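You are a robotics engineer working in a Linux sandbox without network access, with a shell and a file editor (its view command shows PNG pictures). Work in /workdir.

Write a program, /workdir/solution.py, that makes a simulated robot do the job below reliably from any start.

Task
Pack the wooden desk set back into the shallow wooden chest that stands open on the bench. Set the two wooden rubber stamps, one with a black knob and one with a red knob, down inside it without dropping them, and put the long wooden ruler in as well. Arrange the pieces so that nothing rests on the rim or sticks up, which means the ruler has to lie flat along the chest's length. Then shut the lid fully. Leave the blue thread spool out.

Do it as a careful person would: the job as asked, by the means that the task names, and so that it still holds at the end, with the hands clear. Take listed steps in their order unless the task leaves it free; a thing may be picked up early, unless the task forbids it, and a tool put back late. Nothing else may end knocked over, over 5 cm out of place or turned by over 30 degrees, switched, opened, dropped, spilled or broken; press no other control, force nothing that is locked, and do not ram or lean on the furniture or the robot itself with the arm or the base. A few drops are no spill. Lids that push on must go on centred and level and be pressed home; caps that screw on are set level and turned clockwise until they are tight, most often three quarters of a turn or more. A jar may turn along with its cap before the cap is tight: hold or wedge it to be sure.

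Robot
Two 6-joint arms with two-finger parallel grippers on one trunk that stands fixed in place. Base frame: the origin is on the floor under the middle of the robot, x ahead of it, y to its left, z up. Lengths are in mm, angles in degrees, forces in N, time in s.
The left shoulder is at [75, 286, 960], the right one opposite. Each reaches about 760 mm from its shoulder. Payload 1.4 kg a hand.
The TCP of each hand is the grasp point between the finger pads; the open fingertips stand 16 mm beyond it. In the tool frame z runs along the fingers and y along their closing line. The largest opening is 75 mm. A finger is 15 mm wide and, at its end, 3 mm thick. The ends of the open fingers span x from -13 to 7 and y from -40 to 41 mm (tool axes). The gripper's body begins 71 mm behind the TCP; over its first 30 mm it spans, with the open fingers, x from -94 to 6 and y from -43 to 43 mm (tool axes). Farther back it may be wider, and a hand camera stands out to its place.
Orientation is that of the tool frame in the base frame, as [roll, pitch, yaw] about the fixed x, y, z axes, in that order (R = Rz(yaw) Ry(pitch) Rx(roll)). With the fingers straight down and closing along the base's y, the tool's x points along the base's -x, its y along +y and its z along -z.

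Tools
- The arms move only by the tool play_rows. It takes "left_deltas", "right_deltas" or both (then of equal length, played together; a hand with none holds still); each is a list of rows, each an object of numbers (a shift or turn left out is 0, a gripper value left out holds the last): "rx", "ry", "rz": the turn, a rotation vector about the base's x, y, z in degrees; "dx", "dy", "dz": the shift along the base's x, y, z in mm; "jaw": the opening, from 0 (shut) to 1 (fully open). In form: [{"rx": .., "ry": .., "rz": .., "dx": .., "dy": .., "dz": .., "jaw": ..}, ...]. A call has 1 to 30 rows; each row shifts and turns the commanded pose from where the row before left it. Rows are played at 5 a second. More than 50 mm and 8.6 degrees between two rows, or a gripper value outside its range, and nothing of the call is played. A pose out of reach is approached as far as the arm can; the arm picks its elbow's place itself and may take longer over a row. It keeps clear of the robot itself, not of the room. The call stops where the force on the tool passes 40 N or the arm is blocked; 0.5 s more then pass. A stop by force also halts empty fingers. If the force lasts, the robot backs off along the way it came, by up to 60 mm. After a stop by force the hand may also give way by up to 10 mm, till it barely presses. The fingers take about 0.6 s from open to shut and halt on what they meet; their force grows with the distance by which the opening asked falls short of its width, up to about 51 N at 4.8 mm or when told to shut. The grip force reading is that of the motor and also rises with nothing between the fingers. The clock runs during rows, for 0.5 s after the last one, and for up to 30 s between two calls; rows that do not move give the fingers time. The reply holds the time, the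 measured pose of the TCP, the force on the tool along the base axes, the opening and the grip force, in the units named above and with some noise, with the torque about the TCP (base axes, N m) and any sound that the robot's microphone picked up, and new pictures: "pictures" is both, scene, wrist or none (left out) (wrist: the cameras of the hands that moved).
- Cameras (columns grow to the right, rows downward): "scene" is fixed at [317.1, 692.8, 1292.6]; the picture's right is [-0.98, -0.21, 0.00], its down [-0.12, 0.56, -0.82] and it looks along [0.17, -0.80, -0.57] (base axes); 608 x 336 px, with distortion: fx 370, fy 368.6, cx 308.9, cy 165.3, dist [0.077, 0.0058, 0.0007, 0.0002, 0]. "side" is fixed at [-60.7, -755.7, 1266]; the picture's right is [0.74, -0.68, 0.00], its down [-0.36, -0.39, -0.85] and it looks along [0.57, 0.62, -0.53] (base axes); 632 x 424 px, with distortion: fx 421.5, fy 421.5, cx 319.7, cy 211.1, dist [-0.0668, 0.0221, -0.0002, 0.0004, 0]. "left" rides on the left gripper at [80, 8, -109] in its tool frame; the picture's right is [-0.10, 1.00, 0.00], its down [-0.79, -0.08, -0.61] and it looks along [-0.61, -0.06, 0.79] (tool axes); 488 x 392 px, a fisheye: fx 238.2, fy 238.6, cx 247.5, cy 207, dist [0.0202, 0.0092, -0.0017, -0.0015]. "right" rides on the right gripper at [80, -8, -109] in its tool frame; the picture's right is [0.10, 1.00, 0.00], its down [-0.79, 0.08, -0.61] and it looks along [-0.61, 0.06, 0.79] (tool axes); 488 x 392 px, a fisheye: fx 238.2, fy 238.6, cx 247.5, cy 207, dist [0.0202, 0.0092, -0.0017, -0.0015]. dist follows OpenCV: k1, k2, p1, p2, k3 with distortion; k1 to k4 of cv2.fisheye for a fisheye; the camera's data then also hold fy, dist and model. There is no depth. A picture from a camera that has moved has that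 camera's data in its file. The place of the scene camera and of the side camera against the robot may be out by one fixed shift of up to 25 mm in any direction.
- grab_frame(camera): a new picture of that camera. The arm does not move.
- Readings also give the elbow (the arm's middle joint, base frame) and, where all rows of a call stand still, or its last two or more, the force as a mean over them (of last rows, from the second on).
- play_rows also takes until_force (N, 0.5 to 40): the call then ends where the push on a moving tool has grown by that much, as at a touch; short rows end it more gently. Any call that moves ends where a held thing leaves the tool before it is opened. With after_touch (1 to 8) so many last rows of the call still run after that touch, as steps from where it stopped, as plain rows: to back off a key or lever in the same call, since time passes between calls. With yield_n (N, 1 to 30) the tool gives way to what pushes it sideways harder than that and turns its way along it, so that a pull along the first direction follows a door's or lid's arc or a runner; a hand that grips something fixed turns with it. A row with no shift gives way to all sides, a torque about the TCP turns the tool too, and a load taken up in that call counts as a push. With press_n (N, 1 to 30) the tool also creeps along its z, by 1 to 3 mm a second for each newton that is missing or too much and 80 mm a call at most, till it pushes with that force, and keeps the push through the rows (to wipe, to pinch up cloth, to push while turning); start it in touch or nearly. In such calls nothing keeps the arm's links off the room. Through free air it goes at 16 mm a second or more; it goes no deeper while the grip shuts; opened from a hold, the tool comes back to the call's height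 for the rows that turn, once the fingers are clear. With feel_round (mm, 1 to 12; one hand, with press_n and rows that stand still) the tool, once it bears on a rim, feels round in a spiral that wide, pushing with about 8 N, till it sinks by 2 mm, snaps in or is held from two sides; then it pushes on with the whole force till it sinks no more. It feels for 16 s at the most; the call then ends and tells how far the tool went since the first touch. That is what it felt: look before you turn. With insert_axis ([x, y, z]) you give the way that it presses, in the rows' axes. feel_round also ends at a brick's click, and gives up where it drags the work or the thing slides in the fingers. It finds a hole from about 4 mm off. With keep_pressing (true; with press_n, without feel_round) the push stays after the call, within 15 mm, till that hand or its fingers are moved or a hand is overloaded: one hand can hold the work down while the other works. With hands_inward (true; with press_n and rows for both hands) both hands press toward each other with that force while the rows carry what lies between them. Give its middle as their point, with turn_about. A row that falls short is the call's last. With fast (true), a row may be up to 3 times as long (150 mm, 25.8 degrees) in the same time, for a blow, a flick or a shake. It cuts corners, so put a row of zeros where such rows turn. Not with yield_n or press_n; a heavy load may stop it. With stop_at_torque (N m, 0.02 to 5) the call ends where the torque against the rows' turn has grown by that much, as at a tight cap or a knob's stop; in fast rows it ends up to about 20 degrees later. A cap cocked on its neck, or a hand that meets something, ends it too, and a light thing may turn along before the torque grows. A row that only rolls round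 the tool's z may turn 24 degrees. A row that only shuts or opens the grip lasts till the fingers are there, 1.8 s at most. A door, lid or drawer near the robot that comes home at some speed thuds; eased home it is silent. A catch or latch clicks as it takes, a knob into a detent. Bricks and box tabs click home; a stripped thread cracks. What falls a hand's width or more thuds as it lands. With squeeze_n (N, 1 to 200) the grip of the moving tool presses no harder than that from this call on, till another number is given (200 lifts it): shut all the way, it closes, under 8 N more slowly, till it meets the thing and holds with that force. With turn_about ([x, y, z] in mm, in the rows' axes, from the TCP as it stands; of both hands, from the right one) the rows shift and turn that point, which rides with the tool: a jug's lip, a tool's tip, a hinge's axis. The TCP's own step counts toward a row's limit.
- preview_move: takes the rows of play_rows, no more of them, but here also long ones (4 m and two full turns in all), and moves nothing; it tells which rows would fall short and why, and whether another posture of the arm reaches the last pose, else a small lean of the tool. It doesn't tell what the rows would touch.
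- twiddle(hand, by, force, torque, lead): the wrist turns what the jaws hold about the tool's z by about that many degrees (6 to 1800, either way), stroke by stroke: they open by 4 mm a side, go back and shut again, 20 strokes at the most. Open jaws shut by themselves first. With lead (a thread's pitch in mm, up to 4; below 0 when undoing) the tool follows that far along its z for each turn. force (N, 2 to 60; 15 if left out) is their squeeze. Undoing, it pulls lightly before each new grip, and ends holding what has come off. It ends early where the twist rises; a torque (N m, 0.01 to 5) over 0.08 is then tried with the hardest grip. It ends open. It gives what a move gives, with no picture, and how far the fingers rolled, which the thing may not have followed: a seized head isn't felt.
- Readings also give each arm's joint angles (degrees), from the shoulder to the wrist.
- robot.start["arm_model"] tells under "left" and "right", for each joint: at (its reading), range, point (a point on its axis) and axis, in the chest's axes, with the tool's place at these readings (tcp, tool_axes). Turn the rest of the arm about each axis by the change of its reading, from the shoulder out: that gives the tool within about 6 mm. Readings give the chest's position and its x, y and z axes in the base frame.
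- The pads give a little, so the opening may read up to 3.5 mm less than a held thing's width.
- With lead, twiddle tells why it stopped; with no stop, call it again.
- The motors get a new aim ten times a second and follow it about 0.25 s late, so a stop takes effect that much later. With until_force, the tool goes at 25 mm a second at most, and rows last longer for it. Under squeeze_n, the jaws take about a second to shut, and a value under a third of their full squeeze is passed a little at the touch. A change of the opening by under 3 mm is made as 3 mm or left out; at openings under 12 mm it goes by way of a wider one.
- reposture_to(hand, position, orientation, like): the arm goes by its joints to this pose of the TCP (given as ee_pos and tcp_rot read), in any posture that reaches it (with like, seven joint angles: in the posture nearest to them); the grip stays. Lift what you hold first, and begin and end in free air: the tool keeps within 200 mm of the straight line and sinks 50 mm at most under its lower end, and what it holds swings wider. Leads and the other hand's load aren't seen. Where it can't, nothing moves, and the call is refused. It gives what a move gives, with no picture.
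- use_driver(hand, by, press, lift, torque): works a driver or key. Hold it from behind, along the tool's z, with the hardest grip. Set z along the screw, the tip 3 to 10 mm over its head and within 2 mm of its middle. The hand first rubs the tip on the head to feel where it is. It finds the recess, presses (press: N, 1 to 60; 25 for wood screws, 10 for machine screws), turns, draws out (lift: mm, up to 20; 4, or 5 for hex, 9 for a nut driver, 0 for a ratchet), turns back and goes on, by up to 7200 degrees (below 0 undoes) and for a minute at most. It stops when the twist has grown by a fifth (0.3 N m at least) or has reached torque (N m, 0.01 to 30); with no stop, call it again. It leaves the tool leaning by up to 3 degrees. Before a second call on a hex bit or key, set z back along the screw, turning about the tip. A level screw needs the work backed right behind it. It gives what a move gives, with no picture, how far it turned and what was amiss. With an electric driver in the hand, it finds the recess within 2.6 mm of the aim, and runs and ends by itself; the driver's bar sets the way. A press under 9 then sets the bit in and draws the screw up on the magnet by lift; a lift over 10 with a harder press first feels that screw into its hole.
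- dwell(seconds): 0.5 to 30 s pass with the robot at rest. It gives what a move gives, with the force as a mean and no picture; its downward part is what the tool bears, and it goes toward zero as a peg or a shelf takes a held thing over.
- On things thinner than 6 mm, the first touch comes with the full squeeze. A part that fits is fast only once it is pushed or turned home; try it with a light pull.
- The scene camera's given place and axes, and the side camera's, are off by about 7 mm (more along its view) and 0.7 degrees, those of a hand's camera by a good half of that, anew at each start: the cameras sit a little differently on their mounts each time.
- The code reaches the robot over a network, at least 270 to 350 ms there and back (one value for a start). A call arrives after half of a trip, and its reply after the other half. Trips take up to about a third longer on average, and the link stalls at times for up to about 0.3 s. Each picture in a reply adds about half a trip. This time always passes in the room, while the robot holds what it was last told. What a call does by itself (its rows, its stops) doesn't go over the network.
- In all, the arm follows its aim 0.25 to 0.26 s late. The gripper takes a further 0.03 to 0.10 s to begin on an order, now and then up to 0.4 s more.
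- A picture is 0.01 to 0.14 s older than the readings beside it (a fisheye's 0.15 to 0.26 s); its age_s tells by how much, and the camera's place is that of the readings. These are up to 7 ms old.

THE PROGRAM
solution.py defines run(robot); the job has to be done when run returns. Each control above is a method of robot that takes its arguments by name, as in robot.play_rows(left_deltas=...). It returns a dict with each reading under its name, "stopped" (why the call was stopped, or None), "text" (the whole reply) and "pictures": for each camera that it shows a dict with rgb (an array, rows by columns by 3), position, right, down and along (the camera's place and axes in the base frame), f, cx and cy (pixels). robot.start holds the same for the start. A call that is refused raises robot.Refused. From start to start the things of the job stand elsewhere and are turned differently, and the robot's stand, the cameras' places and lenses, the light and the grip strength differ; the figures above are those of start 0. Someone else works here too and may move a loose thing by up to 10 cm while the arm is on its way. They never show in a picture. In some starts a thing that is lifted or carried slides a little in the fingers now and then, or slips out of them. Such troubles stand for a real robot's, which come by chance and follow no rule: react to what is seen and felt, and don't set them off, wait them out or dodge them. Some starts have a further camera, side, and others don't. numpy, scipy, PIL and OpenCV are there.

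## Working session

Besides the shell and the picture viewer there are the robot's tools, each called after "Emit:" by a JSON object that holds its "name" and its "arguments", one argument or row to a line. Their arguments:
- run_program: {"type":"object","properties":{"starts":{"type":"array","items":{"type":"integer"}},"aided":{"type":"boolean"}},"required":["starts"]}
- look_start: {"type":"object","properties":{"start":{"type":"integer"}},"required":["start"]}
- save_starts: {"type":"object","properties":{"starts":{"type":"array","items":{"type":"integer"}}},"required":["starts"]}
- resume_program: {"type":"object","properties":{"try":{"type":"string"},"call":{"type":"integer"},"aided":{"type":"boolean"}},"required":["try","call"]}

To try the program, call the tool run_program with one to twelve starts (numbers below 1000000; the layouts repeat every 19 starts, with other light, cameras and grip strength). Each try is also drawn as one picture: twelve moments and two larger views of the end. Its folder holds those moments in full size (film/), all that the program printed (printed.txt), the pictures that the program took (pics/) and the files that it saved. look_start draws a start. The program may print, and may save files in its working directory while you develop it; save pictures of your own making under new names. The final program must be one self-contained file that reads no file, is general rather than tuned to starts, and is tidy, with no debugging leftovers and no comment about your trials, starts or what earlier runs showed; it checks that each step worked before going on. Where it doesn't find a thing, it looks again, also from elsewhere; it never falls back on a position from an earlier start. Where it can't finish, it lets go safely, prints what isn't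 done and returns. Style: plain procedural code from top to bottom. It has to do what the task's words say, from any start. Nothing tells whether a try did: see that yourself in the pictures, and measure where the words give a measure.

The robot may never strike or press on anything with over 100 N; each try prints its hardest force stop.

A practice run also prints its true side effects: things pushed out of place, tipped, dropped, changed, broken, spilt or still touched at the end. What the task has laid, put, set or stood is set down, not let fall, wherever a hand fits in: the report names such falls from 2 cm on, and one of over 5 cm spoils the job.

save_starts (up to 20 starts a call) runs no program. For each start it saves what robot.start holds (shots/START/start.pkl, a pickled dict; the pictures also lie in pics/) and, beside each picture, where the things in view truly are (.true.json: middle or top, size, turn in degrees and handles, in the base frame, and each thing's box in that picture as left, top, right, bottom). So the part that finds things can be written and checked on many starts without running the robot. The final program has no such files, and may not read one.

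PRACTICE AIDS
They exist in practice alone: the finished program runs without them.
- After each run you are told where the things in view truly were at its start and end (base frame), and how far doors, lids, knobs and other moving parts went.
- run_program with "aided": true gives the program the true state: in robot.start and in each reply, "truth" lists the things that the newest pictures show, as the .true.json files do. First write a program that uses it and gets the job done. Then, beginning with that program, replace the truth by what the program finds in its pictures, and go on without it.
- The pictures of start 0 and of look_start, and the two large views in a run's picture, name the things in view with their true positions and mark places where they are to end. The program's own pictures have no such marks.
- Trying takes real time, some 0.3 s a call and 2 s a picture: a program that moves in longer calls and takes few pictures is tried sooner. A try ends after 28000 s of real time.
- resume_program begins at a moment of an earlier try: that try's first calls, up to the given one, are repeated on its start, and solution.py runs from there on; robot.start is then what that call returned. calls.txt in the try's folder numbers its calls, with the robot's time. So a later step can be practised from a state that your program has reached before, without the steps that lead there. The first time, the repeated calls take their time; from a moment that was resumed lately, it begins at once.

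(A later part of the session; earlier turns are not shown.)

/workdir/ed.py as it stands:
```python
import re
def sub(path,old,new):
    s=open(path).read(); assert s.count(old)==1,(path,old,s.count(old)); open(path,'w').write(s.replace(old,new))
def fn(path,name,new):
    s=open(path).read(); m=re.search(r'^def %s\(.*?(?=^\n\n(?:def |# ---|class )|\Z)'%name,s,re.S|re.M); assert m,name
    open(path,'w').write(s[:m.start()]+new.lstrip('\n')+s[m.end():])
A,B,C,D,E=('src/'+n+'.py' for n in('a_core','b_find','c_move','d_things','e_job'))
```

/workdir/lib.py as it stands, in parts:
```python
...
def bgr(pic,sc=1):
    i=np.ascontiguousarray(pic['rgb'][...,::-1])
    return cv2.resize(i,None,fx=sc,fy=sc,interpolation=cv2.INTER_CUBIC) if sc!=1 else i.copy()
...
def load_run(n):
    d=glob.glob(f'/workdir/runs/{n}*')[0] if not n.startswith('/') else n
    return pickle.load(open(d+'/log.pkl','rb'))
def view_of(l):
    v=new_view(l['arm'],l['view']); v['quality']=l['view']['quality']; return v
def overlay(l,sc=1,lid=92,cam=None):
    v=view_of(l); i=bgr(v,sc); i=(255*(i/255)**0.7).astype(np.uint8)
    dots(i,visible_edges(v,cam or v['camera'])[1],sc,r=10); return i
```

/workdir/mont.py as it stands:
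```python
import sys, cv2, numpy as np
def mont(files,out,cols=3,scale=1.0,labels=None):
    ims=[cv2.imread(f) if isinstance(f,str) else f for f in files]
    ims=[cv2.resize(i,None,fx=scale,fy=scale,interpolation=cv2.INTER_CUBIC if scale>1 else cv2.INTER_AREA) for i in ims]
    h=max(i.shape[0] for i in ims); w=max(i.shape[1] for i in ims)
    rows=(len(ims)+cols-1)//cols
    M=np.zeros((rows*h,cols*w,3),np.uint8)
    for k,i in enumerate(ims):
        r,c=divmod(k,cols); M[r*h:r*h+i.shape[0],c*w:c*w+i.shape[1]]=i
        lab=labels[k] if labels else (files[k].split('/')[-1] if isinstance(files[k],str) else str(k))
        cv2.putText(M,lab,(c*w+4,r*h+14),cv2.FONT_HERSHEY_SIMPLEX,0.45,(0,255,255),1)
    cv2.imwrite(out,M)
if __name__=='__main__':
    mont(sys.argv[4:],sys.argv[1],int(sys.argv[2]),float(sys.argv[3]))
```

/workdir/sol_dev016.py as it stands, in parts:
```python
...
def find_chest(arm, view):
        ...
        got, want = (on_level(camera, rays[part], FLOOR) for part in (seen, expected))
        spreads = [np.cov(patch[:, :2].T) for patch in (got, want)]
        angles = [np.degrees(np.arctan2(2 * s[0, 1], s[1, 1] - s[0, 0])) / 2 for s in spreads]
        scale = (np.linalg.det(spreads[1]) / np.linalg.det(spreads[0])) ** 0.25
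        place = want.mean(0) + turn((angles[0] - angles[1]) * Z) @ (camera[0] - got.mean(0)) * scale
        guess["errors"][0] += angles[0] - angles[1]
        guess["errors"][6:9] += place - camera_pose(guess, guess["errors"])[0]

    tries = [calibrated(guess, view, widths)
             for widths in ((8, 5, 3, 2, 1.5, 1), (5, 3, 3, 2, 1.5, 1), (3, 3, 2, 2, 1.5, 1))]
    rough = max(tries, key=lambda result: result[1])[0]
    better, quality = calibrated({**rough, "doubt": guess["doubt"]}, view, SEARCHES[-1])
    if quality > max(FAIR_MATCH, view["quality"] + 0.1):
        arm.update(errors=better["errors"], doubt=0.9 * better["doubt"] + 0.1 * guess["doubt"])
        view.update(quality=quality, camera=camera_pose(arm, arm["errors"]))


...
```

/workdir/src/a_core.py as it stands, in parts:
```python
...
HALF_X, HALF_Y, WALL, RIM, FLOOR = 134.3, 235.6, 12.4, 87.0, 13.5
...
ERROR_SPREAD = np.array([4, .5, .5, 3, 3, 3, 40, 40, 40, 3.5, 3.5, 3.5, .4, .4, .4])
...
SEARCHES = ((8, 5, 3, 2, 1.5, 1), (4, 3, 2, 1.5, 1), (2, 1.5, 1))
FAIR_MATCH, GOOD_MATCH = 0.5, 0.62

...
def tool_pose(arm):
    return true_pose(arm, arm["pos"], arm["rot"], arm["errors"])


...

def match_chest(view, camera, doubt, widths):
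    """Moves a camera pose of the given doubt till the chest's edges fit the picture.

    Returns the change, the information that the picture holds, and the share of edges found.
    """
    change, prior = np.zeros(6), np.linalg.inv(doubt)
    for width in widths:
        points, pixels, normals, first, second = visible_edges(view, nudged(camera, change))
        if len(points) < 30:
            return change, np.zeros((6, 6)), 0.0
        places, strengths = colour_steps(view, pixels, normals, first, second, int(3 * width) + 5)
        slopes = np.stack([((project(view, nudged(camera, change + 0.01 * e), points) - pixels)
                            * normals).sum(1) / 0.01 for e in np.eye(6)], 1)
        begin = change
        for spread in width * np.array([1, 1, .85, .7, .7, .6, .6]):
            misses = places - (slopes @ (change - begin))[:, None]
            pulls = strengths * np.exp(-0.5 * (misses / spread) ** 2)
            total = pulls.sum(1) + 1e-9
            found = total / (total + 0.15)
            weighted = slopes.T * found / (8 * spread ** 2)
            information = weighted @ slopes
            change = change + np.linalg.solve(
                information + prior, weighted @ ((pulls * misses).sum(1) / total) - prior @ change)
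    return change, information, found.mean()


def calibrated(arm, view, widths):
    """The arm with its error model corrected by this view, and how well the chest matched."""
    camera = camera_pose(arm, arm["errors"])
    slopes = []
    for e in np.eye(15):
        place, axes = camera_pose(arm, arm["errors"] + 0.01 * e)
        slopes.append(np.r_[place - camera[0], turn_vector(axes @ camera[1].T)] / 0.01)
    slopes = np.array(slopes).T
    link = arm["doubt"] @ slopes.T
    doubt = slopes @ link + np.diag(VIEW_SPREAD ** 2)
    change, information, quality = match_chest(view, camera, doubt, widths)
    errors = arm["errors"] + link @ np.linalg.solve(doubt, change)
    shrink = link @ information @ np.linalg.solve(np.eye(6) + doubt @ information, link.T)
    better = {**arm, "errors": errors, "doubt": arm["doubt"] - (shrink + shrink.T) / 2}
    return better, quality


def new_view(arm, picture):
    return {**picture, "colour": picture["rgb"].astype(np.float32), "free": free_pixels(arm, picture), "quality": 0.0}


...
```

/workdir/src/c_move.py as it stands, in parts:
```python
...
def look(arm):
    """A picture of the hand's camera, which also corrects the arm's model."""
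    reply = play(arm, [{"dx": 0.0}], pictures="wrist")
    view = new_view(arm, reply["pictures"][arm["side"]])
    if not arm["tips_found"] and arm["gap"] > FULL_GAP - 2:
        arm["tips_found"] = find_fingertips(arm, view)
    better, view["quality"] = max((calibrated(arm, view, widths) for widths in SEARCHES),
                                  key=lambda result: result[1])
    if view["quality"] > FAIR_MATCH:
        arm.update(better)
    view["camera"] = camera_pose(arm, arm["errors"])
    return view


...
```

View /workdir/v/a.png

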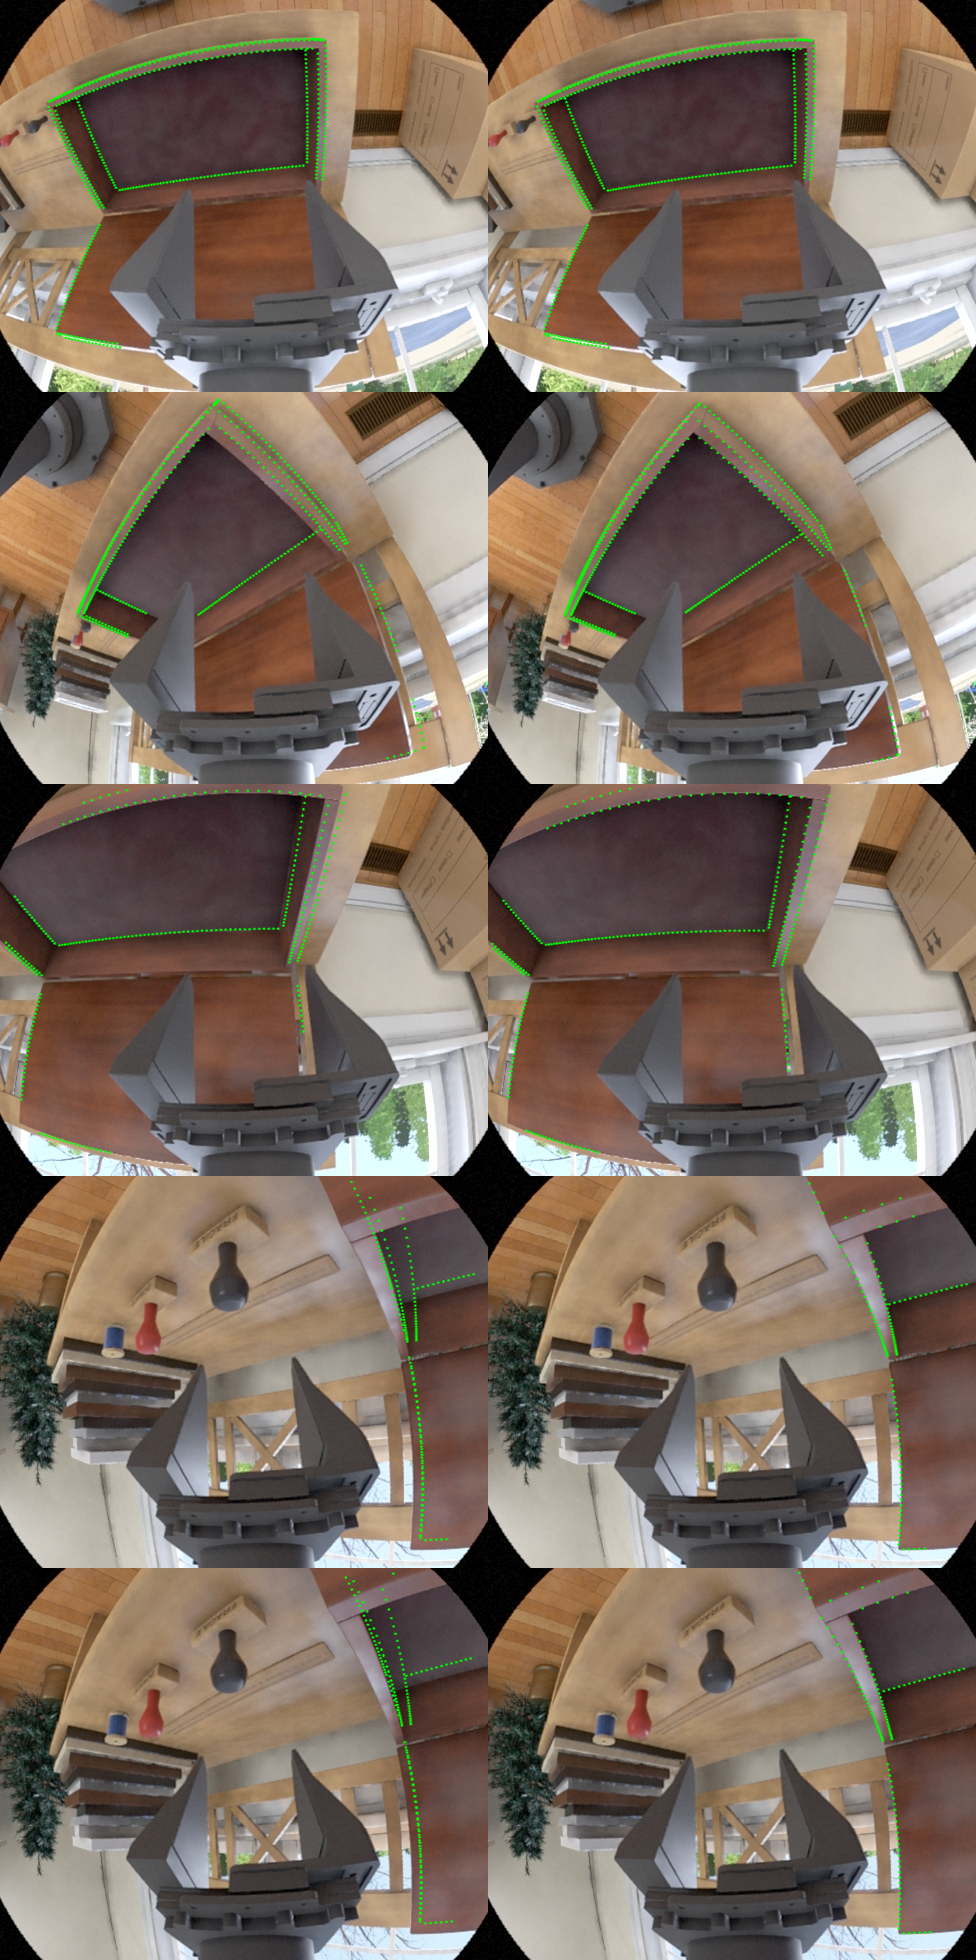

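```bash
cd /workdir && ls runs/023_start134 runs/023_start134/pics | head -30; nproc; cat > t66.py <<'E'
from lib import *
D=load_run('023_start134'); l=D['looks'][0]
a=overlay(l,4)[100:950,950:1500]; b=(255*(bgr(l['view'],4)/255)**0.7).astype(np.uint8)[100:950,950:1500]
cv2.imwrite('v/a.png',np.hstack([a,b]))
import time; v=view_of(l); t=time.time(); calibrated(l['arm'],v,SEARCHES[0]); print(time.time()-t)
E
python3 t66.py
```

```text
runs/023_start134:
calls.txt
film
film.png
log.pkl
pics
printed.txt
solution.py
trace.txt

runs/023_start134/pics:
000_left.json
000_left.png
000_right.json
000_right.png
000_scene.json
000_scene.png
000_side.json
000_side.png
004_left.json
004_left.png
006_left.json
006_left.png
009_left.json
009_left.png
013_right.json
013_right.png
015_right.json
015_right.png
018_right.json
2
0.12450551986694336
```

View /workdir/v/a.png

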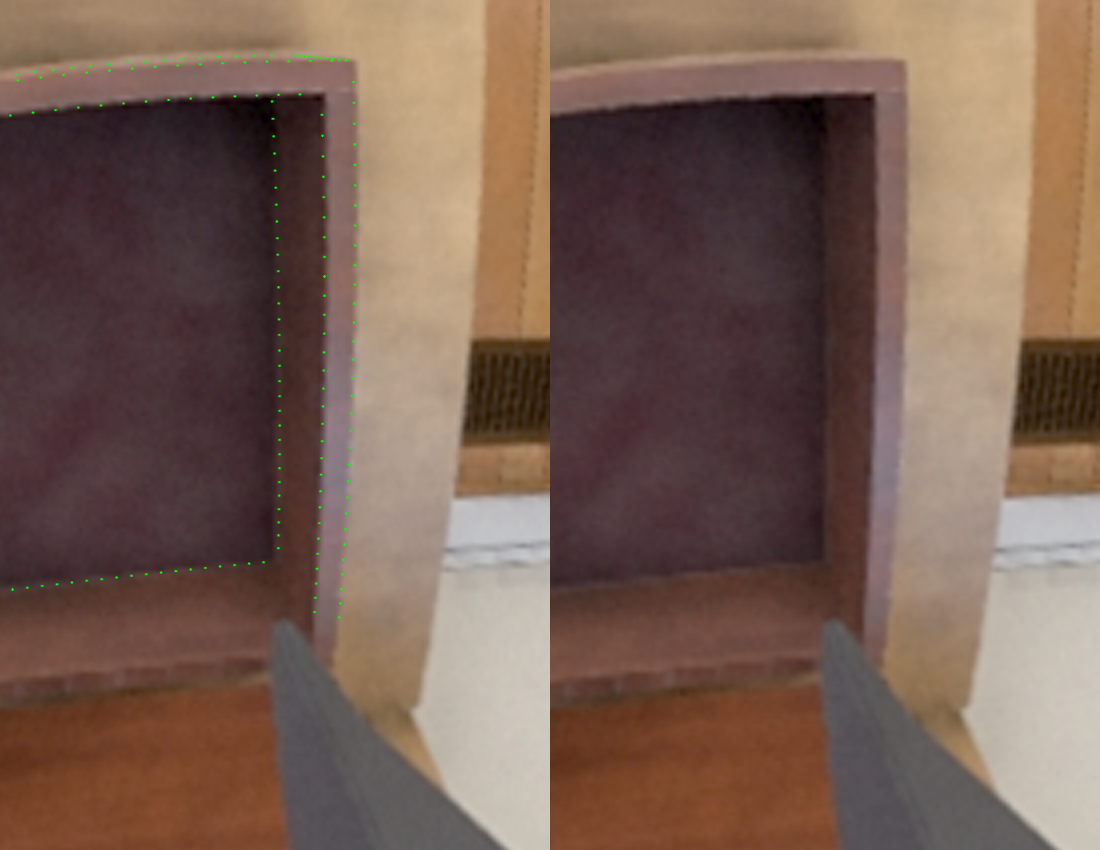

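```bash
cd /workdir && python3 - <<'E'
from ed import *
sub(A,'''def match_chest(view, camera, doubt, widths):
    """Moves a camera pose of the given doubt till the chest's edges fit the picture.
''','''def match_chest(view, camera, doubt, widths, guess):
    """Moves a camera pose of the given doubt, beginning with a guessed shift, till the chest's edges fit the picture.
''')
sub(A,"change, prior = np.zeros(6), np.linalg.inv(doubt)","change, prior = np.r_[guess, 0, 0, 0], np.linalg.inv(doubt)")
sub(A,"def calibrated(arm, view, widths):","def calibrated(arm, view, widths, guess=(0.0, 0.0, 0.0)):")
sub(A,"match_chest(view, camera, doubt, widths)\n    errors","match_chest(view, camera, doubt, widths, guess)\n    errors")
sub(A,'''def new_view(arm, picture):''','''def best_match(arm, view):
    """The best of several calibrations. Some begin a wall's thickness aside, as its two edges look much alike."""
    better, quality = max((calibrated(arm, view, widths) for widths in SEARCHES), key=lambda result: result[1])
    if quality > SURE_MATCH:
        return better, quality
    loose = {**arm, "doubt": arm["doubt"] + 0.03 * np.diag(ERROR_SPREAD ** 2)}
    other = max((calibrated(loose, view, SEARCHES[1], s * 1.2 * WALL * way) for way in np.eye(3) for s in (-1, 1)),
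                key=lambda result: result[1])
    return other if other[1] > quality + 0.04 else (better, quality)


def new_view(arm, picture):''')
sub(A,"FAIR_MATCH, GOOD_MATCH = 0.5, 0.62","FAIR_MATCH, GOOD_MATCH, SURE_MATCH = 0.5, 0.62, 0.72")
sub(C,'''    better, view["quality"] = max((calibrated(arm, view, widths) for widths in SEARCHES),
                                  key=lambda result: result[1])
''','''    better, view["quality"] = best_match(arm, view)
''')
E
cat > t67.py <<'E'
# replay of looks with the present matcher
from lib import *
import os
for pre in sys.argv[1:]:
  for d in sorted(glob.glob(f'/workdir/runs/{pre}*')):
    D=load_run(d); arms={}; out=[]; t=time.time()
    for i,l in enumerate(D['looks'][:int(os.environ.get('N',99))]):
        sd=l['arm']['side']
        if sd not in arms: arms[sd]=dict(l['arm']); continue
        a=arms[sd]; a.update({k:l['arm'][k] for k in('pos','rot','gap')})
        v=new_view(a,l['view']); p0=tool_pose(a)[0]
        q0=max(calibrated(a,v,w)[1] for w in SEARCHES)
        b,q=best_match(a,v)
        if q>FAIR_MATCH: a.update(b)
        p1=tool_pose(a)[0]; dd=p1-tool_pose(l['arm'])[0]
        if q>q0+1e-6 or np.linalg.norm(dd)>3 or q<0.5: out.append('  #%d %s %s q %.2f (plain %.2f, run %.2f) inn %s vs run %s'%(i,sd[0],p1,q,q0,l['view']['quality'],p1-p0,dd))
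    print(os.path.basename(d),len(D['looks']),'%.0fs'%(time.time()-t)); print('\n'.join(out[:12]),flush=True)
E
(OMP_NUM_THREADS=1 python3 t67.py 023_start13 > o1.txt &  OMP_NUM_THREADS=1 python3 t67.py 022 023_start14 > o2.txt; wait); cat o1.txt o2.txt
```

```text
023_start131 33 21s
  #8 l [-103.6 -332.4   96. ] q 0.75 (plain 0.64, run 0.64) inn [12.3 -1.1 -2.8] vs run [12.  -0.7 -2.8]
  #9 l [-102.5 -329.    61. ] q 0.25 (plain 0.00, run 0.76) inn [0. 0. 0.] vs run [ 9.1  0.4 -1.2]
  #10 l [ 64.6 -71.7 104.9] q 0.68 (plain 0.68, run 0.58) inn [ 0.4 -0.6 -0.2] vs run [ 3.4 -2.1 -1. ]
  #11 l [ 57.4 -72.  166.7] q 0.81 (plain 0.81, run 0.81) inn [-0.4  0.6 -0.6] vs run [ 2.1 -2.  -1. ]
  #20 l [ 50.1  69.7 104.9] q 0.72 (plain 0.64, run 0.72) inn [-5.3  2.5  1.4] vs run [-1.1  0.4  0.5]
  #25 r [ -16.  -521.9   87.3] q 0.00 (plain 0.00, run 0.00) inn [0. 0. 0.] vs run [0. 0. 0.]
  #26 r [ -17.4 -532.4   27.4] q 0.00 (plain 0.00, run 0.00) inn [0. 0. 0.] vs run [0. 0. 0.]
  #31 l [ 87.   66.2 406.6] q 0.73 (plain 0.73, run 0.67) inn [-2.   1.  -0.2] vs run [-4.2  1.4  1. ]
  #32 l [133.4  67.7 403.3] q 0.75 (plain 0.75, run 0.74) inn [-1.  -0.   0.3] vs run [-4.6  0.8  1.4]
023_start132 32 23s
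  #13 r [ -92.  -448.2   98. ] q 0.70 (plain 0.66, run 0.66) inn [9.8 0.7 0.3] vs run [9.6 0.5 0.2]
  #14 r [ -89.3 -447.5   62.2] q 0.73 (plain 0.73, run 0.65) inn [ 2.6  1.1 -0.3] vs run [12.1  1.4 -0.2]
  #15 r [ -46.8 -115.2   98.5] q 0.61 (plain 0.55, run 0.60) inn [-9.7 -4.9 -2.2] vs run [ 2.  -2.7 -1.8]
  #16 r [ -47.5 -114.6  162.5] q 0.71 (plain 0.71, run 0.69) inn [-0.7 -0.2 -0.6] vs run [ 1.2 -2.6 -2.1]
  #22 r [  39.2 -437.7   89.2] q 0.71 (plain 0.71, run 0.72) inn [-0.   2.   0.9] vs run [ 2.5 -1.5 -1.3]
  #23 r [  48.3 -429.7   31.6] q 0.64 (plain 0.46, run 0.48) inn [10.2  2.3  1.8] vs run [12.5  0.8  0.5]
  #24 r [  10.  -404.7  176.4] q 0.73 (plain 0.73, run 0.77) inn [-3.  -1.2 -0.2] vs run [ 9.5 -0.5  0.2]
  #25 r [ -14.  -486.4   86.2] q 0.00 (plain 0.00, run 0.00) inn [0. 0. 0.] vs run [10.3 -0.8  0.9]
  #26 r [ -15.6 -489.9   30.4] q 0.00 (plain 0.00, run 0.00) inn [0. 0. 0.] vs run [10.5 -0.8  0.9]
  #27 r [-32.9 -97.2 146.6] q 0.70 (plain 0.70, run 0.70) inn [-2.6 -1.7 -0.2] vs run [ 3.6 -4.1  0.5]
  #28 r [ -34.5 -123.5  162.6] q 0.73 (plain 0.73, run 0.73) inn [-0.9  1.1 -0. ] vs run [ 2.9 -3.1  0.3]
023_start133 32 21s
  #13 r [ -89.7 -448.5   95.6] q 0.72 (plain 0.67, run 0.67) inn [ 8.8  1.3 -0.8] vs run [ 8.8  1.  -0.8]
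  #14 r [ -89.8 -447.9   62.2] q 0.70 (plain 0.70, run 0.66) inn [ 1.5 -0.   0. ] vs run [10.2  0.9 -0.9]
  #22 r [  43.4 -431.1   89.1] q 0.74 (plain 0.74, run 0.79) inn [-2.3 -0.8 -0.1] vs run [ 3.5 -0.5 -1.2]
  #23 r [  36.5 -431.8   32.9] q 0.75 (plain 0.70, run 0.70) inn [-6.6 -3.2  1.3] vs run [-2.9 -3.4  0.1]
  #24 r [  -2.3 -407.3  178.2] q 0.77 (plain 0.77, run 0.78) inn [-0.1  0.8  0.1] vs run [-2.8 -2.9  0.2]
  #25 r [ -14.3 -464.8   86.6] q 0.00 (plain 0.00, run 0.00) inn [0. 0. 0.] vs run [-3.  -3.3  0.2]
  #26 r [ -30.1 -466.1   29.6] q 0.00 (plain 0.00, run 0.00) inn [0. 0. 0.] vs run [-3.1 -3.4  0.2]
023_start134 23 19s
  #1 l [-56.4 210.5 252.1] q 0.62 (plain 0.55, run 0.55) inn [-0.7 10.  -0. ] vs run [ 0.9 14.3 -2.8]
  #2 l [-50.7 163.9 212.7] q 0.73 (plain 0.73, run 0.70) inn [-2.3 -1.7 -3.3] vs run [ 3.1  9.3 -6.8]
  #5 r [ -45.  -151.5  225.7] q 0.69 (plain 0.65, run 0.65) inn [ 0.8 -0.5  1.7] vs run [ 0.6 -0.1  1.7]
  #7 l [-108.  -315.5  140.2] q 0.78 (plain 0.78, run 0.25) inn [10.4  3.6 -2.2] vs run [-6.1 13.8 -8.4]
  #8 l [-110.9 -311.3  153.1] q 0.79 (plain 0.79, run 0.41) inn [ 0.7  0.4 -0.9] vs run [-5.4 14.2 -9.2]
  #11 l [-104.8 -313.7  141.6] q 0.77 (plain 0.77, run 0.25) inn [ 0.5  0.1 -0.4] vs run [-4.9 14.2 -9.7]
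  #12 l [-108.9 -307.5  150.6] q 0.73 (plain 0.73, run 0.31) inn [-0.1  0.3 -0.4] vs run [ -4.9  14.5 -10. ]
  #15 l [-106.1 -314.   141.1] q 0.78 (plain 0.78, run 0.25) inn [ 0.3 -0.  -0.2] vs run [ -4.8  14.5 -10.3]
  #16 l [-110.5 -308.3  149.8] q 0.73 (plain 0.73, run 0.32) inn [-0.1  0.1 -0.1] vs run [ -4.7  14.7 -10.4]
  #19 l [-104.2 -313.   141.1] q 0.78 (plain 0.78, run 0.25) inn [ 0.2 -0.  -0.2] vs run [ -4.6  14.5 -10.6]
  #20 l [-108.3 -308.   150.8] q 0.73 (plain 0.73, run 0.31) inn [-0.   0.1 -0.1] vs run [ -4.6  14.6 -10.6]
023_start135 38 33s
  #27 r [  45.7 -432.5   90.3] q 0.66 (plain 0.61, run 0.61) inn [12.  -0.6  1.1] vs run [11.7 -0.8  1. ]
  #28 r [  43.9 -432.3   29.3] q 0.65 (plain 0.65, run 0.57) inn [ 0.8  0.7 -0.3] vs run [12.4 -0.2  0.7]
  #29 r [   3.4 -402.2  177.7] q 0.78 (plain 0.78, run 0.80) inn [-6.8 -3.9 -0.5] vs run [ 5.7 -4.   0.2]
  #30 r [ -22.5 -516.8   88.1] q 0.00 (plain 0.00, run 0.00) inn [0. 0. 0.] vs run [ 6.2 -3.6  1.2]
  #31 r [ -21.1 -522.2   29.7] q 0.00 (plain 0.00, run 0.00) inn [0. 0. 0.] vs run [ 6.5 -3.6  1.2]
  #32 r [ -25.3 -138.3  145. ] q 0.62 (plain 0.56, run 0.61) inn [-4.4  4.2 -0.6] vs run [ 0.7 -0.9 -0.7]
023_start136 35 33s
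  #13 r [ -98.3 -449.3   95.3] q 0.66 (plain 0.58, run 0.58) inn [8.2 0.1 0.3] vs run [ 8.1 -0.2  0.1]
  #14 r [ -92.5 -449.9   57.8] q 0.64 (plain 0.64, run 0.54) inn [ 1.2 -0.3 -0.3] vs run [ 9.3 -0.6 -0.4]
  #15 r [ -44.  -114.2   98.5] q 0.53 (plain 0.47, run 0.53) inn [-6.7 -2.8 -3.1] vs run [ 2.2 -2.5 -2.9]
  #16 r [ -44.1 -113.   161. ] q 0.55 (plain 0.55, run 0.55) inn [-0.8  0.3 -0.2] vs run [ 1.2 -2.  -2.8]
  #17 l [ -43.2 -106.1  157.5] q 0.71 (plain 0.52, run 0.52) inn [ 4.1  2.6 -6.1] vs run [ 0.8  2.1 -5.2]
  #18 l [ -45.1 -112.7  106.1] q 0.72 (plain 0.72, run 0.57) inn [ 0.5 -0.1 -0.2] vs run [ 0.5  1.8 -4.7]
  #19 l [ -45.2 -113.    70.7] q 0.66 (plain 0.66, run 0.59) inn [ 0.2 -0.   0. ] vs run [ 0.3  1.2 -4. ]
  #20 l [ 61.2 159.9  97.6] q 0.65 (plain 0.65, run 0.65) inn [ 1.8 -0.3  0.2] vs run [ 3.4  1.  -3.3]
  #21 l [ 57.9 162.8 159.5] q 0.59 (plain 0.59, run 0.62) inn [ 0.6 -0.7 -0.1] vs run [ 3.5  0.9 -3.2]
  #22 r [  37.  -434.7   87. ] q 0.66 (plain 0.66, run 0.63) inn [0.7 1.6 1. ] vs run [ 3.2 -1.1 -1.9]
  #23 r [  45.4 -435.1   31.9] q 0.67 (plain 0.61, run 0.59) inn [ 8.  -1.3  2.5] vs run [10.9 -2.4  0.5]
  #24 r [  -7.9 -409.1  178.8] q 0.70 (plain 0.70, run 0.72) inn [-5.4 -1.9  0.4] vs run [ 5.5 -4.5  0.8]
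022_start117 33 20s
  #14 r [ -91.5 -446.8   61.8] q 0.76 (plain 0.71, run 0.71) inn [10.3  2.6 -0.2] vs run [10.2  2.3 -0.3]
  #26 r [ -47.3 -501.2   29.4] q 0.00 (plain 0.00, run 0.00) inn [0. 0. 0.] vs run [-0.  -0.8  0.2]
022_start120 36 28s
  #9 r [-101.4 -325.7   62.8] q 0.69 (plain 0.64, run 0.64) inn [ 2.7  0.8 -0.6] vs run [ 2.4  0.8 -0.4]
  #12 r [ -95.5 -450.1  152.9] q 0.67 (plain 0.67, run 0.62) inn [2.7 0.7 0.8] vs run [ 3.7 -1.8 -0.4]
  #13 r [ -93.7 -451.3   96.1] q 0.64 (plain 0.64, run 0.61) inn [0.9 0.2 0.3] vs run [ 4.7 -1.9 -0.3]
  #14 r [ -92.7 -452.2   62.1] q 0.59 (plain 0.59, run 0.58) inn [0.4 0.1 0.1] vs run [ 5.3 -2.  -0.3]
  #15 r [ 53.9  64.3 103.3] q 0.56 (plain 0.56, run 0.59) inn [ 3.1 -2.1 -0.5] vs run [-0.4 -3.2 -0.2]
  #16 r [ 54.1  65.5 164.3] q 0.71 (plain 0.71, run 0.74) inn [ 0.9 -0.4 -0.6] vs run [ 0.1 -3.1 -0.2]
  #17 r [  16.9 -438.6   84.5] q 0.68 (plain 0.64, run 0.67) inn [ 6.1  1.6 -0.9] vs run [12.4 -0.9 -0.9]
  #18 r [  17.5 -440.8   25.5] q 0.63 (plain 0.55, run 0.54) inn [ 2.7 -1.2 -4. ] vs run [15.2 -2.1 -5. ]
  #19 r [   4.2 -446.4  164.8] q 0.60 (plain 0.53, run 0.68) inn [-9.1 -4.8  1.6] vs run [ 6.1 -7.1 -3.3]
  #20 r [  80.6 -478.1   88.3] q 0.74 (plain 0.61, run 0.69) inn [-1.8  3.3 -0.3] vs run [ 4.9 -2.3 -3.7]
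  #21 r [  75.  -475.4   25.6] q 0.67 (plain 0.67, run 0.54) inn [-1.4 -1.4 -0.3] vs run [ 3.3 -3.6 -4. ]
  #22 r [  67.7 -472.7  160.8] q 0.70 (plain 0.70, run 0.70) inn [-3.6 -0.1  0.9] vs run [-0.3 -3.9 -3.1]
022_start124 33 21s
  #10 l [ 59.5 -74.4 106.3] q 0.71 (plain 0.67, run 0.67) inn [ 3.8 -4.9 -1.1] vs run [ 2.9 -4.5 -1.1]
  #11 l [ 58.  -74.  162.6] q 0.79 (plain 0.79, run 0.76) inn [-0.9 -0.4 -0.8] vs run [ 2.1 -4.7 -1.6]
  #20 l [ 57.   73.7 103.8] q 0.73 (plain 0.68, run 0.66) inn [-3.7  4.   0.9] vs run [-1.9  2.3 -0. ]
  #21 l [ 54.2  71.9 164.7] q 0.80 (plain 0.80, run 0.73) inn [-0.8  0.3  0. ] vs run [-2.5  2.8 -0.1]
  #25 r [ -30.5 -523.7   85.4] q 0.00 (plain 0.00, run 0.00) inn [0. 0. 0.] vs run [0. 0. 0.]
  #26 r [ -37.4 -524.4   27.6] q 0.00 (plain 0.00, run 0.00) inn [0. 0. 0.] vs run [0. 0. 0.]
  #30 l [ 11.9  67.3 217.2] q 0.79 (plain 0.79, run 0.81) inn [-0.1  0.1  0.2] vs run [-2.7  3.4 -0.9]
  #31 l [ 85.9  69.6 406.8] q 0.73 (plain 0.73, run 0.68) inn [-2.2  0.2 -0.5] vs run [-3.9  2.6  0.9]
  #32 l [135.8  69.  407.3] q 0.77 (plain 0.77, run 0.74) inn [-1.1 -0.3  0.5] vs run [-4.7  2.4  1. ]
022_start125 37 27s
  #7 l [ -93.  -329.5  149.9] q 0.74 (plain 0.69, run 0.69) inn [ 7.6  4.4 -0.3] vs run [8.1 1.5 0.9]
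  #8 l [-105.  -327.6   95.8] q 0.75 (plain 0.75, run 0.67) inn [ 1.3 -0.6 -2.3] vs run [10.   0.5 -1.2]
  #9 l [ -94.5 -307.3   60.6] q 0.60 (plain 0.00, run 0.14) inn [10.1 18.5 -2.4] vs run [20.2 18.9 -3.5]
  #10 l [ 62.2 -65.1 101.9] q 0.66 (plain 0.40, run 0.50) inn [ -3.5 -20.8   3. ] vs run [6.2 4.7 0.2]
  #11 l [ 60.2 -66.5 162.6] q 0.78 (plain 0.78, run 0.76) inn [ 0.7 -2.2 -1.8] vs run [ 4.6  1.8 -0.9]
  #14 r [-104.6 -453.1   62.1] q 0.24 (plain 0.24, run 0.24) inn [0. 0. 0.] vs run [0. 0. 0.]
  #17 l [ -57.7 -129.5  163.6] q 0.74 (plain 0.74, run 0.74) inn [ 0.3 -0.9  0.3] vs run [ 2.9  1.  -0.4]
  #25 r [  -0.1 -421.5   34.1] q 0.68 (plain 0.61, run 0.61) inn [9.1 0.6 5.1] vs run [9.1 0.2 4.9]
  #26 r [  -4.  -401.   175.3] q 0.73 (plain 0.73, run 0.75) inn [-4.  -1.2 -2.1] vs run [ 4.8 -0.9  2.7]
  #27 r [ -37.6 -512.8   82.8] q 0.75 (plain 0.71, run 0.71) inn [ 0.9  4.2 -3.1] vs run [ 6.5  3.3 -0. ]
  #28 r [ -36.5 -515.1   28. ] q 0.00 (plain 0.00, run 0.00) inn [0. 0. 0.] vs run [ 6.8  3.3 -0. ]
  #29 r [ -29.6 -140.3  142.9] q 0.59 (plain 0.59, run 0.60) inn [-0.2 -6.  -2. ] vs run [ 2.3 -2.2 -1.4]
022_start127 33 25s
  #13 r [ -90.7 -448.5   95.8] q 0.69 (plain 0.59, run 0.59) inn [10.8  2.3  0.2] vs run [10.7  1.8  0. ]
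  #14 r [ -87.9 -448.3   61.1] q 0.68 (plain 0.68, run 0.56) inn [2.  0.3 0.1] vs run [12.7  1.9 -0. ]
  #15 r [ -47.7 -114.1  101.6] q 0.61 (plain 0.42, run 0.61) inn [-12.3  -5.4  -1. ] vs run [ 0.6 -2.  -0.5]
  #19 l [ -49.9 -111.5   76.2] q 0.48 (plain 0.48, run 0.48) inn [0. 0. 0.] vs run [0. 0. 0.]
  #26 r [ -54.  -499.8   28.6] q 0.00 (plain 0.00, run 0.00) inn [0. 0. 0.] vs run [-1.  -0.3  0.4]
022_start129 24 17s
  #10 r [ 52.6 -78.1  96.2] q 0.78 (plain 0.72, run 0.72) inn [-0.2 -6.4 -2.4] vs run [ 0.9 -5.4 -1.6]
  #11 r [ 49.5 -79.6 158. ] q 0.77 (plain 0.77, run 0.77) inn [-0.8  0.7 -0.7] vs run [ 0.4 -4.8 -1.9]
  #12 r [ -94.1 -453.3  153.2] q 0.70 (plain 0.70, run 0.69) inn [4.8 3.1 2.9] vs run [ 4.2 -3.4 -1. ]
  #13 r [ -85.8 -449.6   94.6] q 0.77 (plain 0.70, run 0.62) inn [10.   3.9 -1.1] vs run [14.2  0.1 -2. ]
  #14 r [ -88.2 -447.7   62.6] q 0.76 (plain 0.76, run 0.63) inn [ 2.   1.  -0.2] vs run [16.2  0.9 -2.2]
  #15 r [  58.5 -162.4  102.8] q 0.67 (plain 0.67, run 0.63) inn [-9.2 -5.4 -0.2] vs run [ 5.3 -2.6 -2.6]
  #16 r [  56.4 -164.4  163.9] q 0.75 (plain 0.75, run 0.75) inn [-1.7 -0.1 -0.5] vs run [ 3.6 -2.8 -3. ]
  #17 r [  23.4 -479.2   83. ] q 0.00 (plain 0.00, run 0.00) inn [0. 0. 0.] vs run [ 7.1 -1.6 -2.4]
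  #18 r [  21.5 -479.7   25.4] q 0.00 (plain 0.00, run 0.00) inn [0. 0. 0.] vs run [ 7.3 -1.6 -2.3]
  #19 r [-45.  -76.4 139.2] q 0.70 (plain 0.70, run 0.68) inn [2.3 0.8 0.4] vs run [ 3.  -5.2 -1.2]
  #20 r [ -46.3 -106.3  162.7] q 0.67 (plain 0.67, run 0.68) inn [-0.1  0.2  0.2] vs run [ 2.9 -5.1 -0.9]
  #21 r [ 16.4 -98.  219.4] q 0.74 (plain 0.74, run 0.75) inn [-0.9  0.6  0.1] vs run [ 2.  -2.3 -0.7]
023_start144 49 30s
  #10 l [ 55.5 -72.1 100.9] q 0.66 (plain 0.58, run 0.58) inn [ 3.9 -3.  -2.4] vs run [ 2.5 -3.5 -2. ]
  #11 l [ 50.6 -71.3 159.9] q 0.82 (plain 0.82, run 0.80) inn [-0.5  0.  -0.9] vs run [ 1.9 -3.4 -2.4]
  #28 r [ -37.5 -504.7   86. ] q 0.74 (plain 0.68, run 0.68) inn [ 1.4  4.2 -0.4] vs run [ 1.4  4.2 -0.5]
  #29 r [ -32.  -505.3   26.4] q 0.00 (plain 0.00, run 0.00) inn [0. 0. 0.] vs run [ 1.4  4.3 -0.4]
  #30 r [ -39.5 -507.5  167.1] q 0.72 (plain 0.72, run 0.70) inn [ 2.4 -2.3  0.6] vs run [3.6 2.2 0.4]
  #31 r [ -34.2 -508.4   85.2] q 0.75 (plain 0.75, run 0.69) inn [ 0.2  0.5 -0.2] vs run [3.9 2.7 0.2]
  #32 r [ -27.3 -509.7   31.2] q 0.00 (plain 0.00, run 0.00) inn [0. 0. 0.] vs run [3.8 2.7 0.2]
  #33 r [ -31.9 -509.8  168.2] q 0.73 (plain 0.73, run 0.73) inn [-0.5 -0.4  0.1] vs run [3.3 2.4 0.3]
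  #34 r [ -29.9 -507.2   86.9] q 0.76 (plain 0.76, run 0.73) inn [-0.   0.1  0. ] vs run [3.3 2.5 0.3]
  #35 r [ -31.9 -507.7   27.9] q 0.00 (plain 0.00, run 0.00) inn [0. 0. 0.] vs run [3.3 2.5 0.2]
  #37 r [ -36.2 -506.8   85.9] q 0.77 (plain 0.77, run 0.73) inn [ 0.   0.1 -0. ] vs run [2.1 2.2 0.3]
  #38 r [ -38.1 -507.    23.5] q 0.00 (plain 0.00, run 0.00) inn [0. 0. 0.] vs run [2.  2.2 0.3]
023_start146 32 23s
  #26 r [ -41.9 -483.8   27.5] q 0.00 (plain 0.00, run 0.00) inn [0. 0. 0.] vs run [0. 0. 0.]
```

```bash
cd /workdir && python3 - <<'E'
from ed import *
fn(A,'best_match','''
def best_match(arm, view):
    """The best of several calibrations. Some begin a wall's thickness aside, as its two edges look much alike."""
    asides = [s * 1.2 * WALL * way for way in np.eye(3) for s in (-1, 1)]
    best = likeliest(calibrated(arm, view, widths) for widths in SEARCHES)
    if best[1] < SURE_MATCH:
        other = likeliest(calibrated(arm, view, SEARCHES[1], aside) for aside in asides)
        best = other if other[1] > best[1] + 0.03 else best
    if best[1] < FAIR_MATCH:
        loose = {**arm, "doubt": arm["doubt"] + 0.05 * np.diag(ERROR_SPREAD ** 2)}
        other = likeliest(calibrated(loose, view, SEARCHES[1], aside) for aside in asides)
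        best = other if other[1] > SURE_MATCH else best
    return best
''')
sub(A,'def best_match(','''def likeliest(results):
    return max(results, key=lambda result: result[1])


def best_match(''')
sub(A,"0.5, 0.62, 0.72","0.5, 0.62, 0.7")
sub(B,'''    tries = [calibrated(guess, view, widths)
             for widths in ((8, 5, 3, 2, 1.5, 1), (5, 3, 3, 2, 1.5, 1), (3, 3, 2, 2, 1.5, 1))]
    rough = max(tries, key=lambda result: result[1])[0]
''','''    rough = likeliest(calibrated(guess, view, widths)
                      for widths in ((8, 5, 3, 2, 1.5, 1), (5, 3, 3, 2, 1.5, 1), (3, 3, 2, 2, 1.5, 1)))[0]
''')
E
(OMP_NUM_THREADS=1 python3 t67.py 023_start13 > o1.txt &  OMP_NUM_THREADS=1 python3 t67.py 022 023_start14 > o2.txt; wait); cat o1.txt o2.txt | grep -v 'q 0.00'
```

```text
023_start131 33 21s
023_start132 32 22s
  #23 r [  35.8 -430.5   31.1] q 0.48 (plain 0.48, run 0.48) inn [0. 0. 0.] vs run [0. 0. 0.]
  #25 r [ -22.9 -483.4   86.1] q 0.84 (plain 0.00, run 0.00) inn [1.4 2.2 0.8] vs run [1.4 2.2 0.8]
  #27 r [-35.4 -88.4 145.3] q 0.68 (plain 0.68, run 0.70) inn [ 2.3  1.5 -2.1] vs run [ 1.2  4.8 -0.8]
023_start133 32 19s
023_start134 23 19s
  #1 l [-55.9 207.4 249.6] q 0.60 (plain 0.55, run 0.55) inn [-0.3  6.9 -2.5] vs run [ 1.3 11.2 -5.2]
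  #2 l [-50.7 162.5 212.6] q 0.74 (plain 0.74, run 0.70) inn [-2.5  0.4 -1.5] vs run [ 3.1  7.9 -6.8]
  #7 l [-107.2 -316.3  139.7] q 0.77 (plain 0.77, run 0.25) inn [ 5.5  4.6 -2.2] vs run [-5.3 12.9 -8.9]
  #8 l [-110.  -311.9  152.6] q 0.79 (plain 0.79, run 0.41) inn [ 0.7  0.7 -0.9] vs run [-4.5 13.6 -9.7]
  #11 l [-103.9 -314.1  141.1] q 0.77 (plain 0.77, run 0.25) inn [ 0.5  0.2 -0.4] vs run [ -4.1  13.8 -10.2]
  #12 l [-108.  -307.9  150.1] q 0.73 (plain 0.73, run 0.31) inn [-0.1  0.3 -0.4] vs run [ -4.   14.1 -10.5]
  #15 l [-105.3 -314.4  140.6] q 0.78 (plain 0.78, run 0.25) inn [ 0.3  0.  -0.2] vs run [ -3.9  14.1 -10.8]
  #16 l [-109.6 -308.7  149.3] q 0.73 (plain 0.73, run 0.32) inn [-0.1  0.1 -0.2] vs run [ -3.9  14.3 -10.9]
  #19 l [-103.4 -313.3  140.6] q 0.78 (plain 0.78, run 0.25) inn [ 0.2 -0.  -0.2] vs run [ -3.8  14.2 -11.1]
  #20 l [-107.4 -308.4  150.3] q 0.73 (plain 0.73, run 0.31) inn [-0.   0.1 -0.1] vs run [ -3.8  14.3 -11.1]
023_start135 38 30s
023_start136 35 31s
022_start117 33 20s
022_start120 36 28s
022_start124 33 20s
022_start125 37 29s
  #9 l [-114.7 -326.2   64.1] q 0.22 (plain 0.14, run 0.14) inn [0. 0. 0.] vs run [0. 0. 0.]
  #14 r [-104.6 -453.1   62.1] q 0.24 (plain 0.24, run 0.24) inn [0. 0. 0.] vs run [0. 0. 0.]
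  #30 r [ -39.6 -171.1  160.4] q 0.15 (plain 0.15, run 0.15) inn [0. 0. 0.] vs run [0. 0. 0.]
022_start127 33 25s
  #19 l [ -49.9 -111.5   76.2] q 0.48 (plain 0.48, run 0.48) inn [0. 0. 0.] vs run [0. 0. 0.]
022_start129 24 16s
023_start144 49 28s
  #48 r [ -61.2 -509.1  170.6] q 0.74 (plain 0.40, run 0.40) inn [-26.1   0.1  -7.8] vs run [-26.1   0.1  -7.8]
023_start146 32 21s
```

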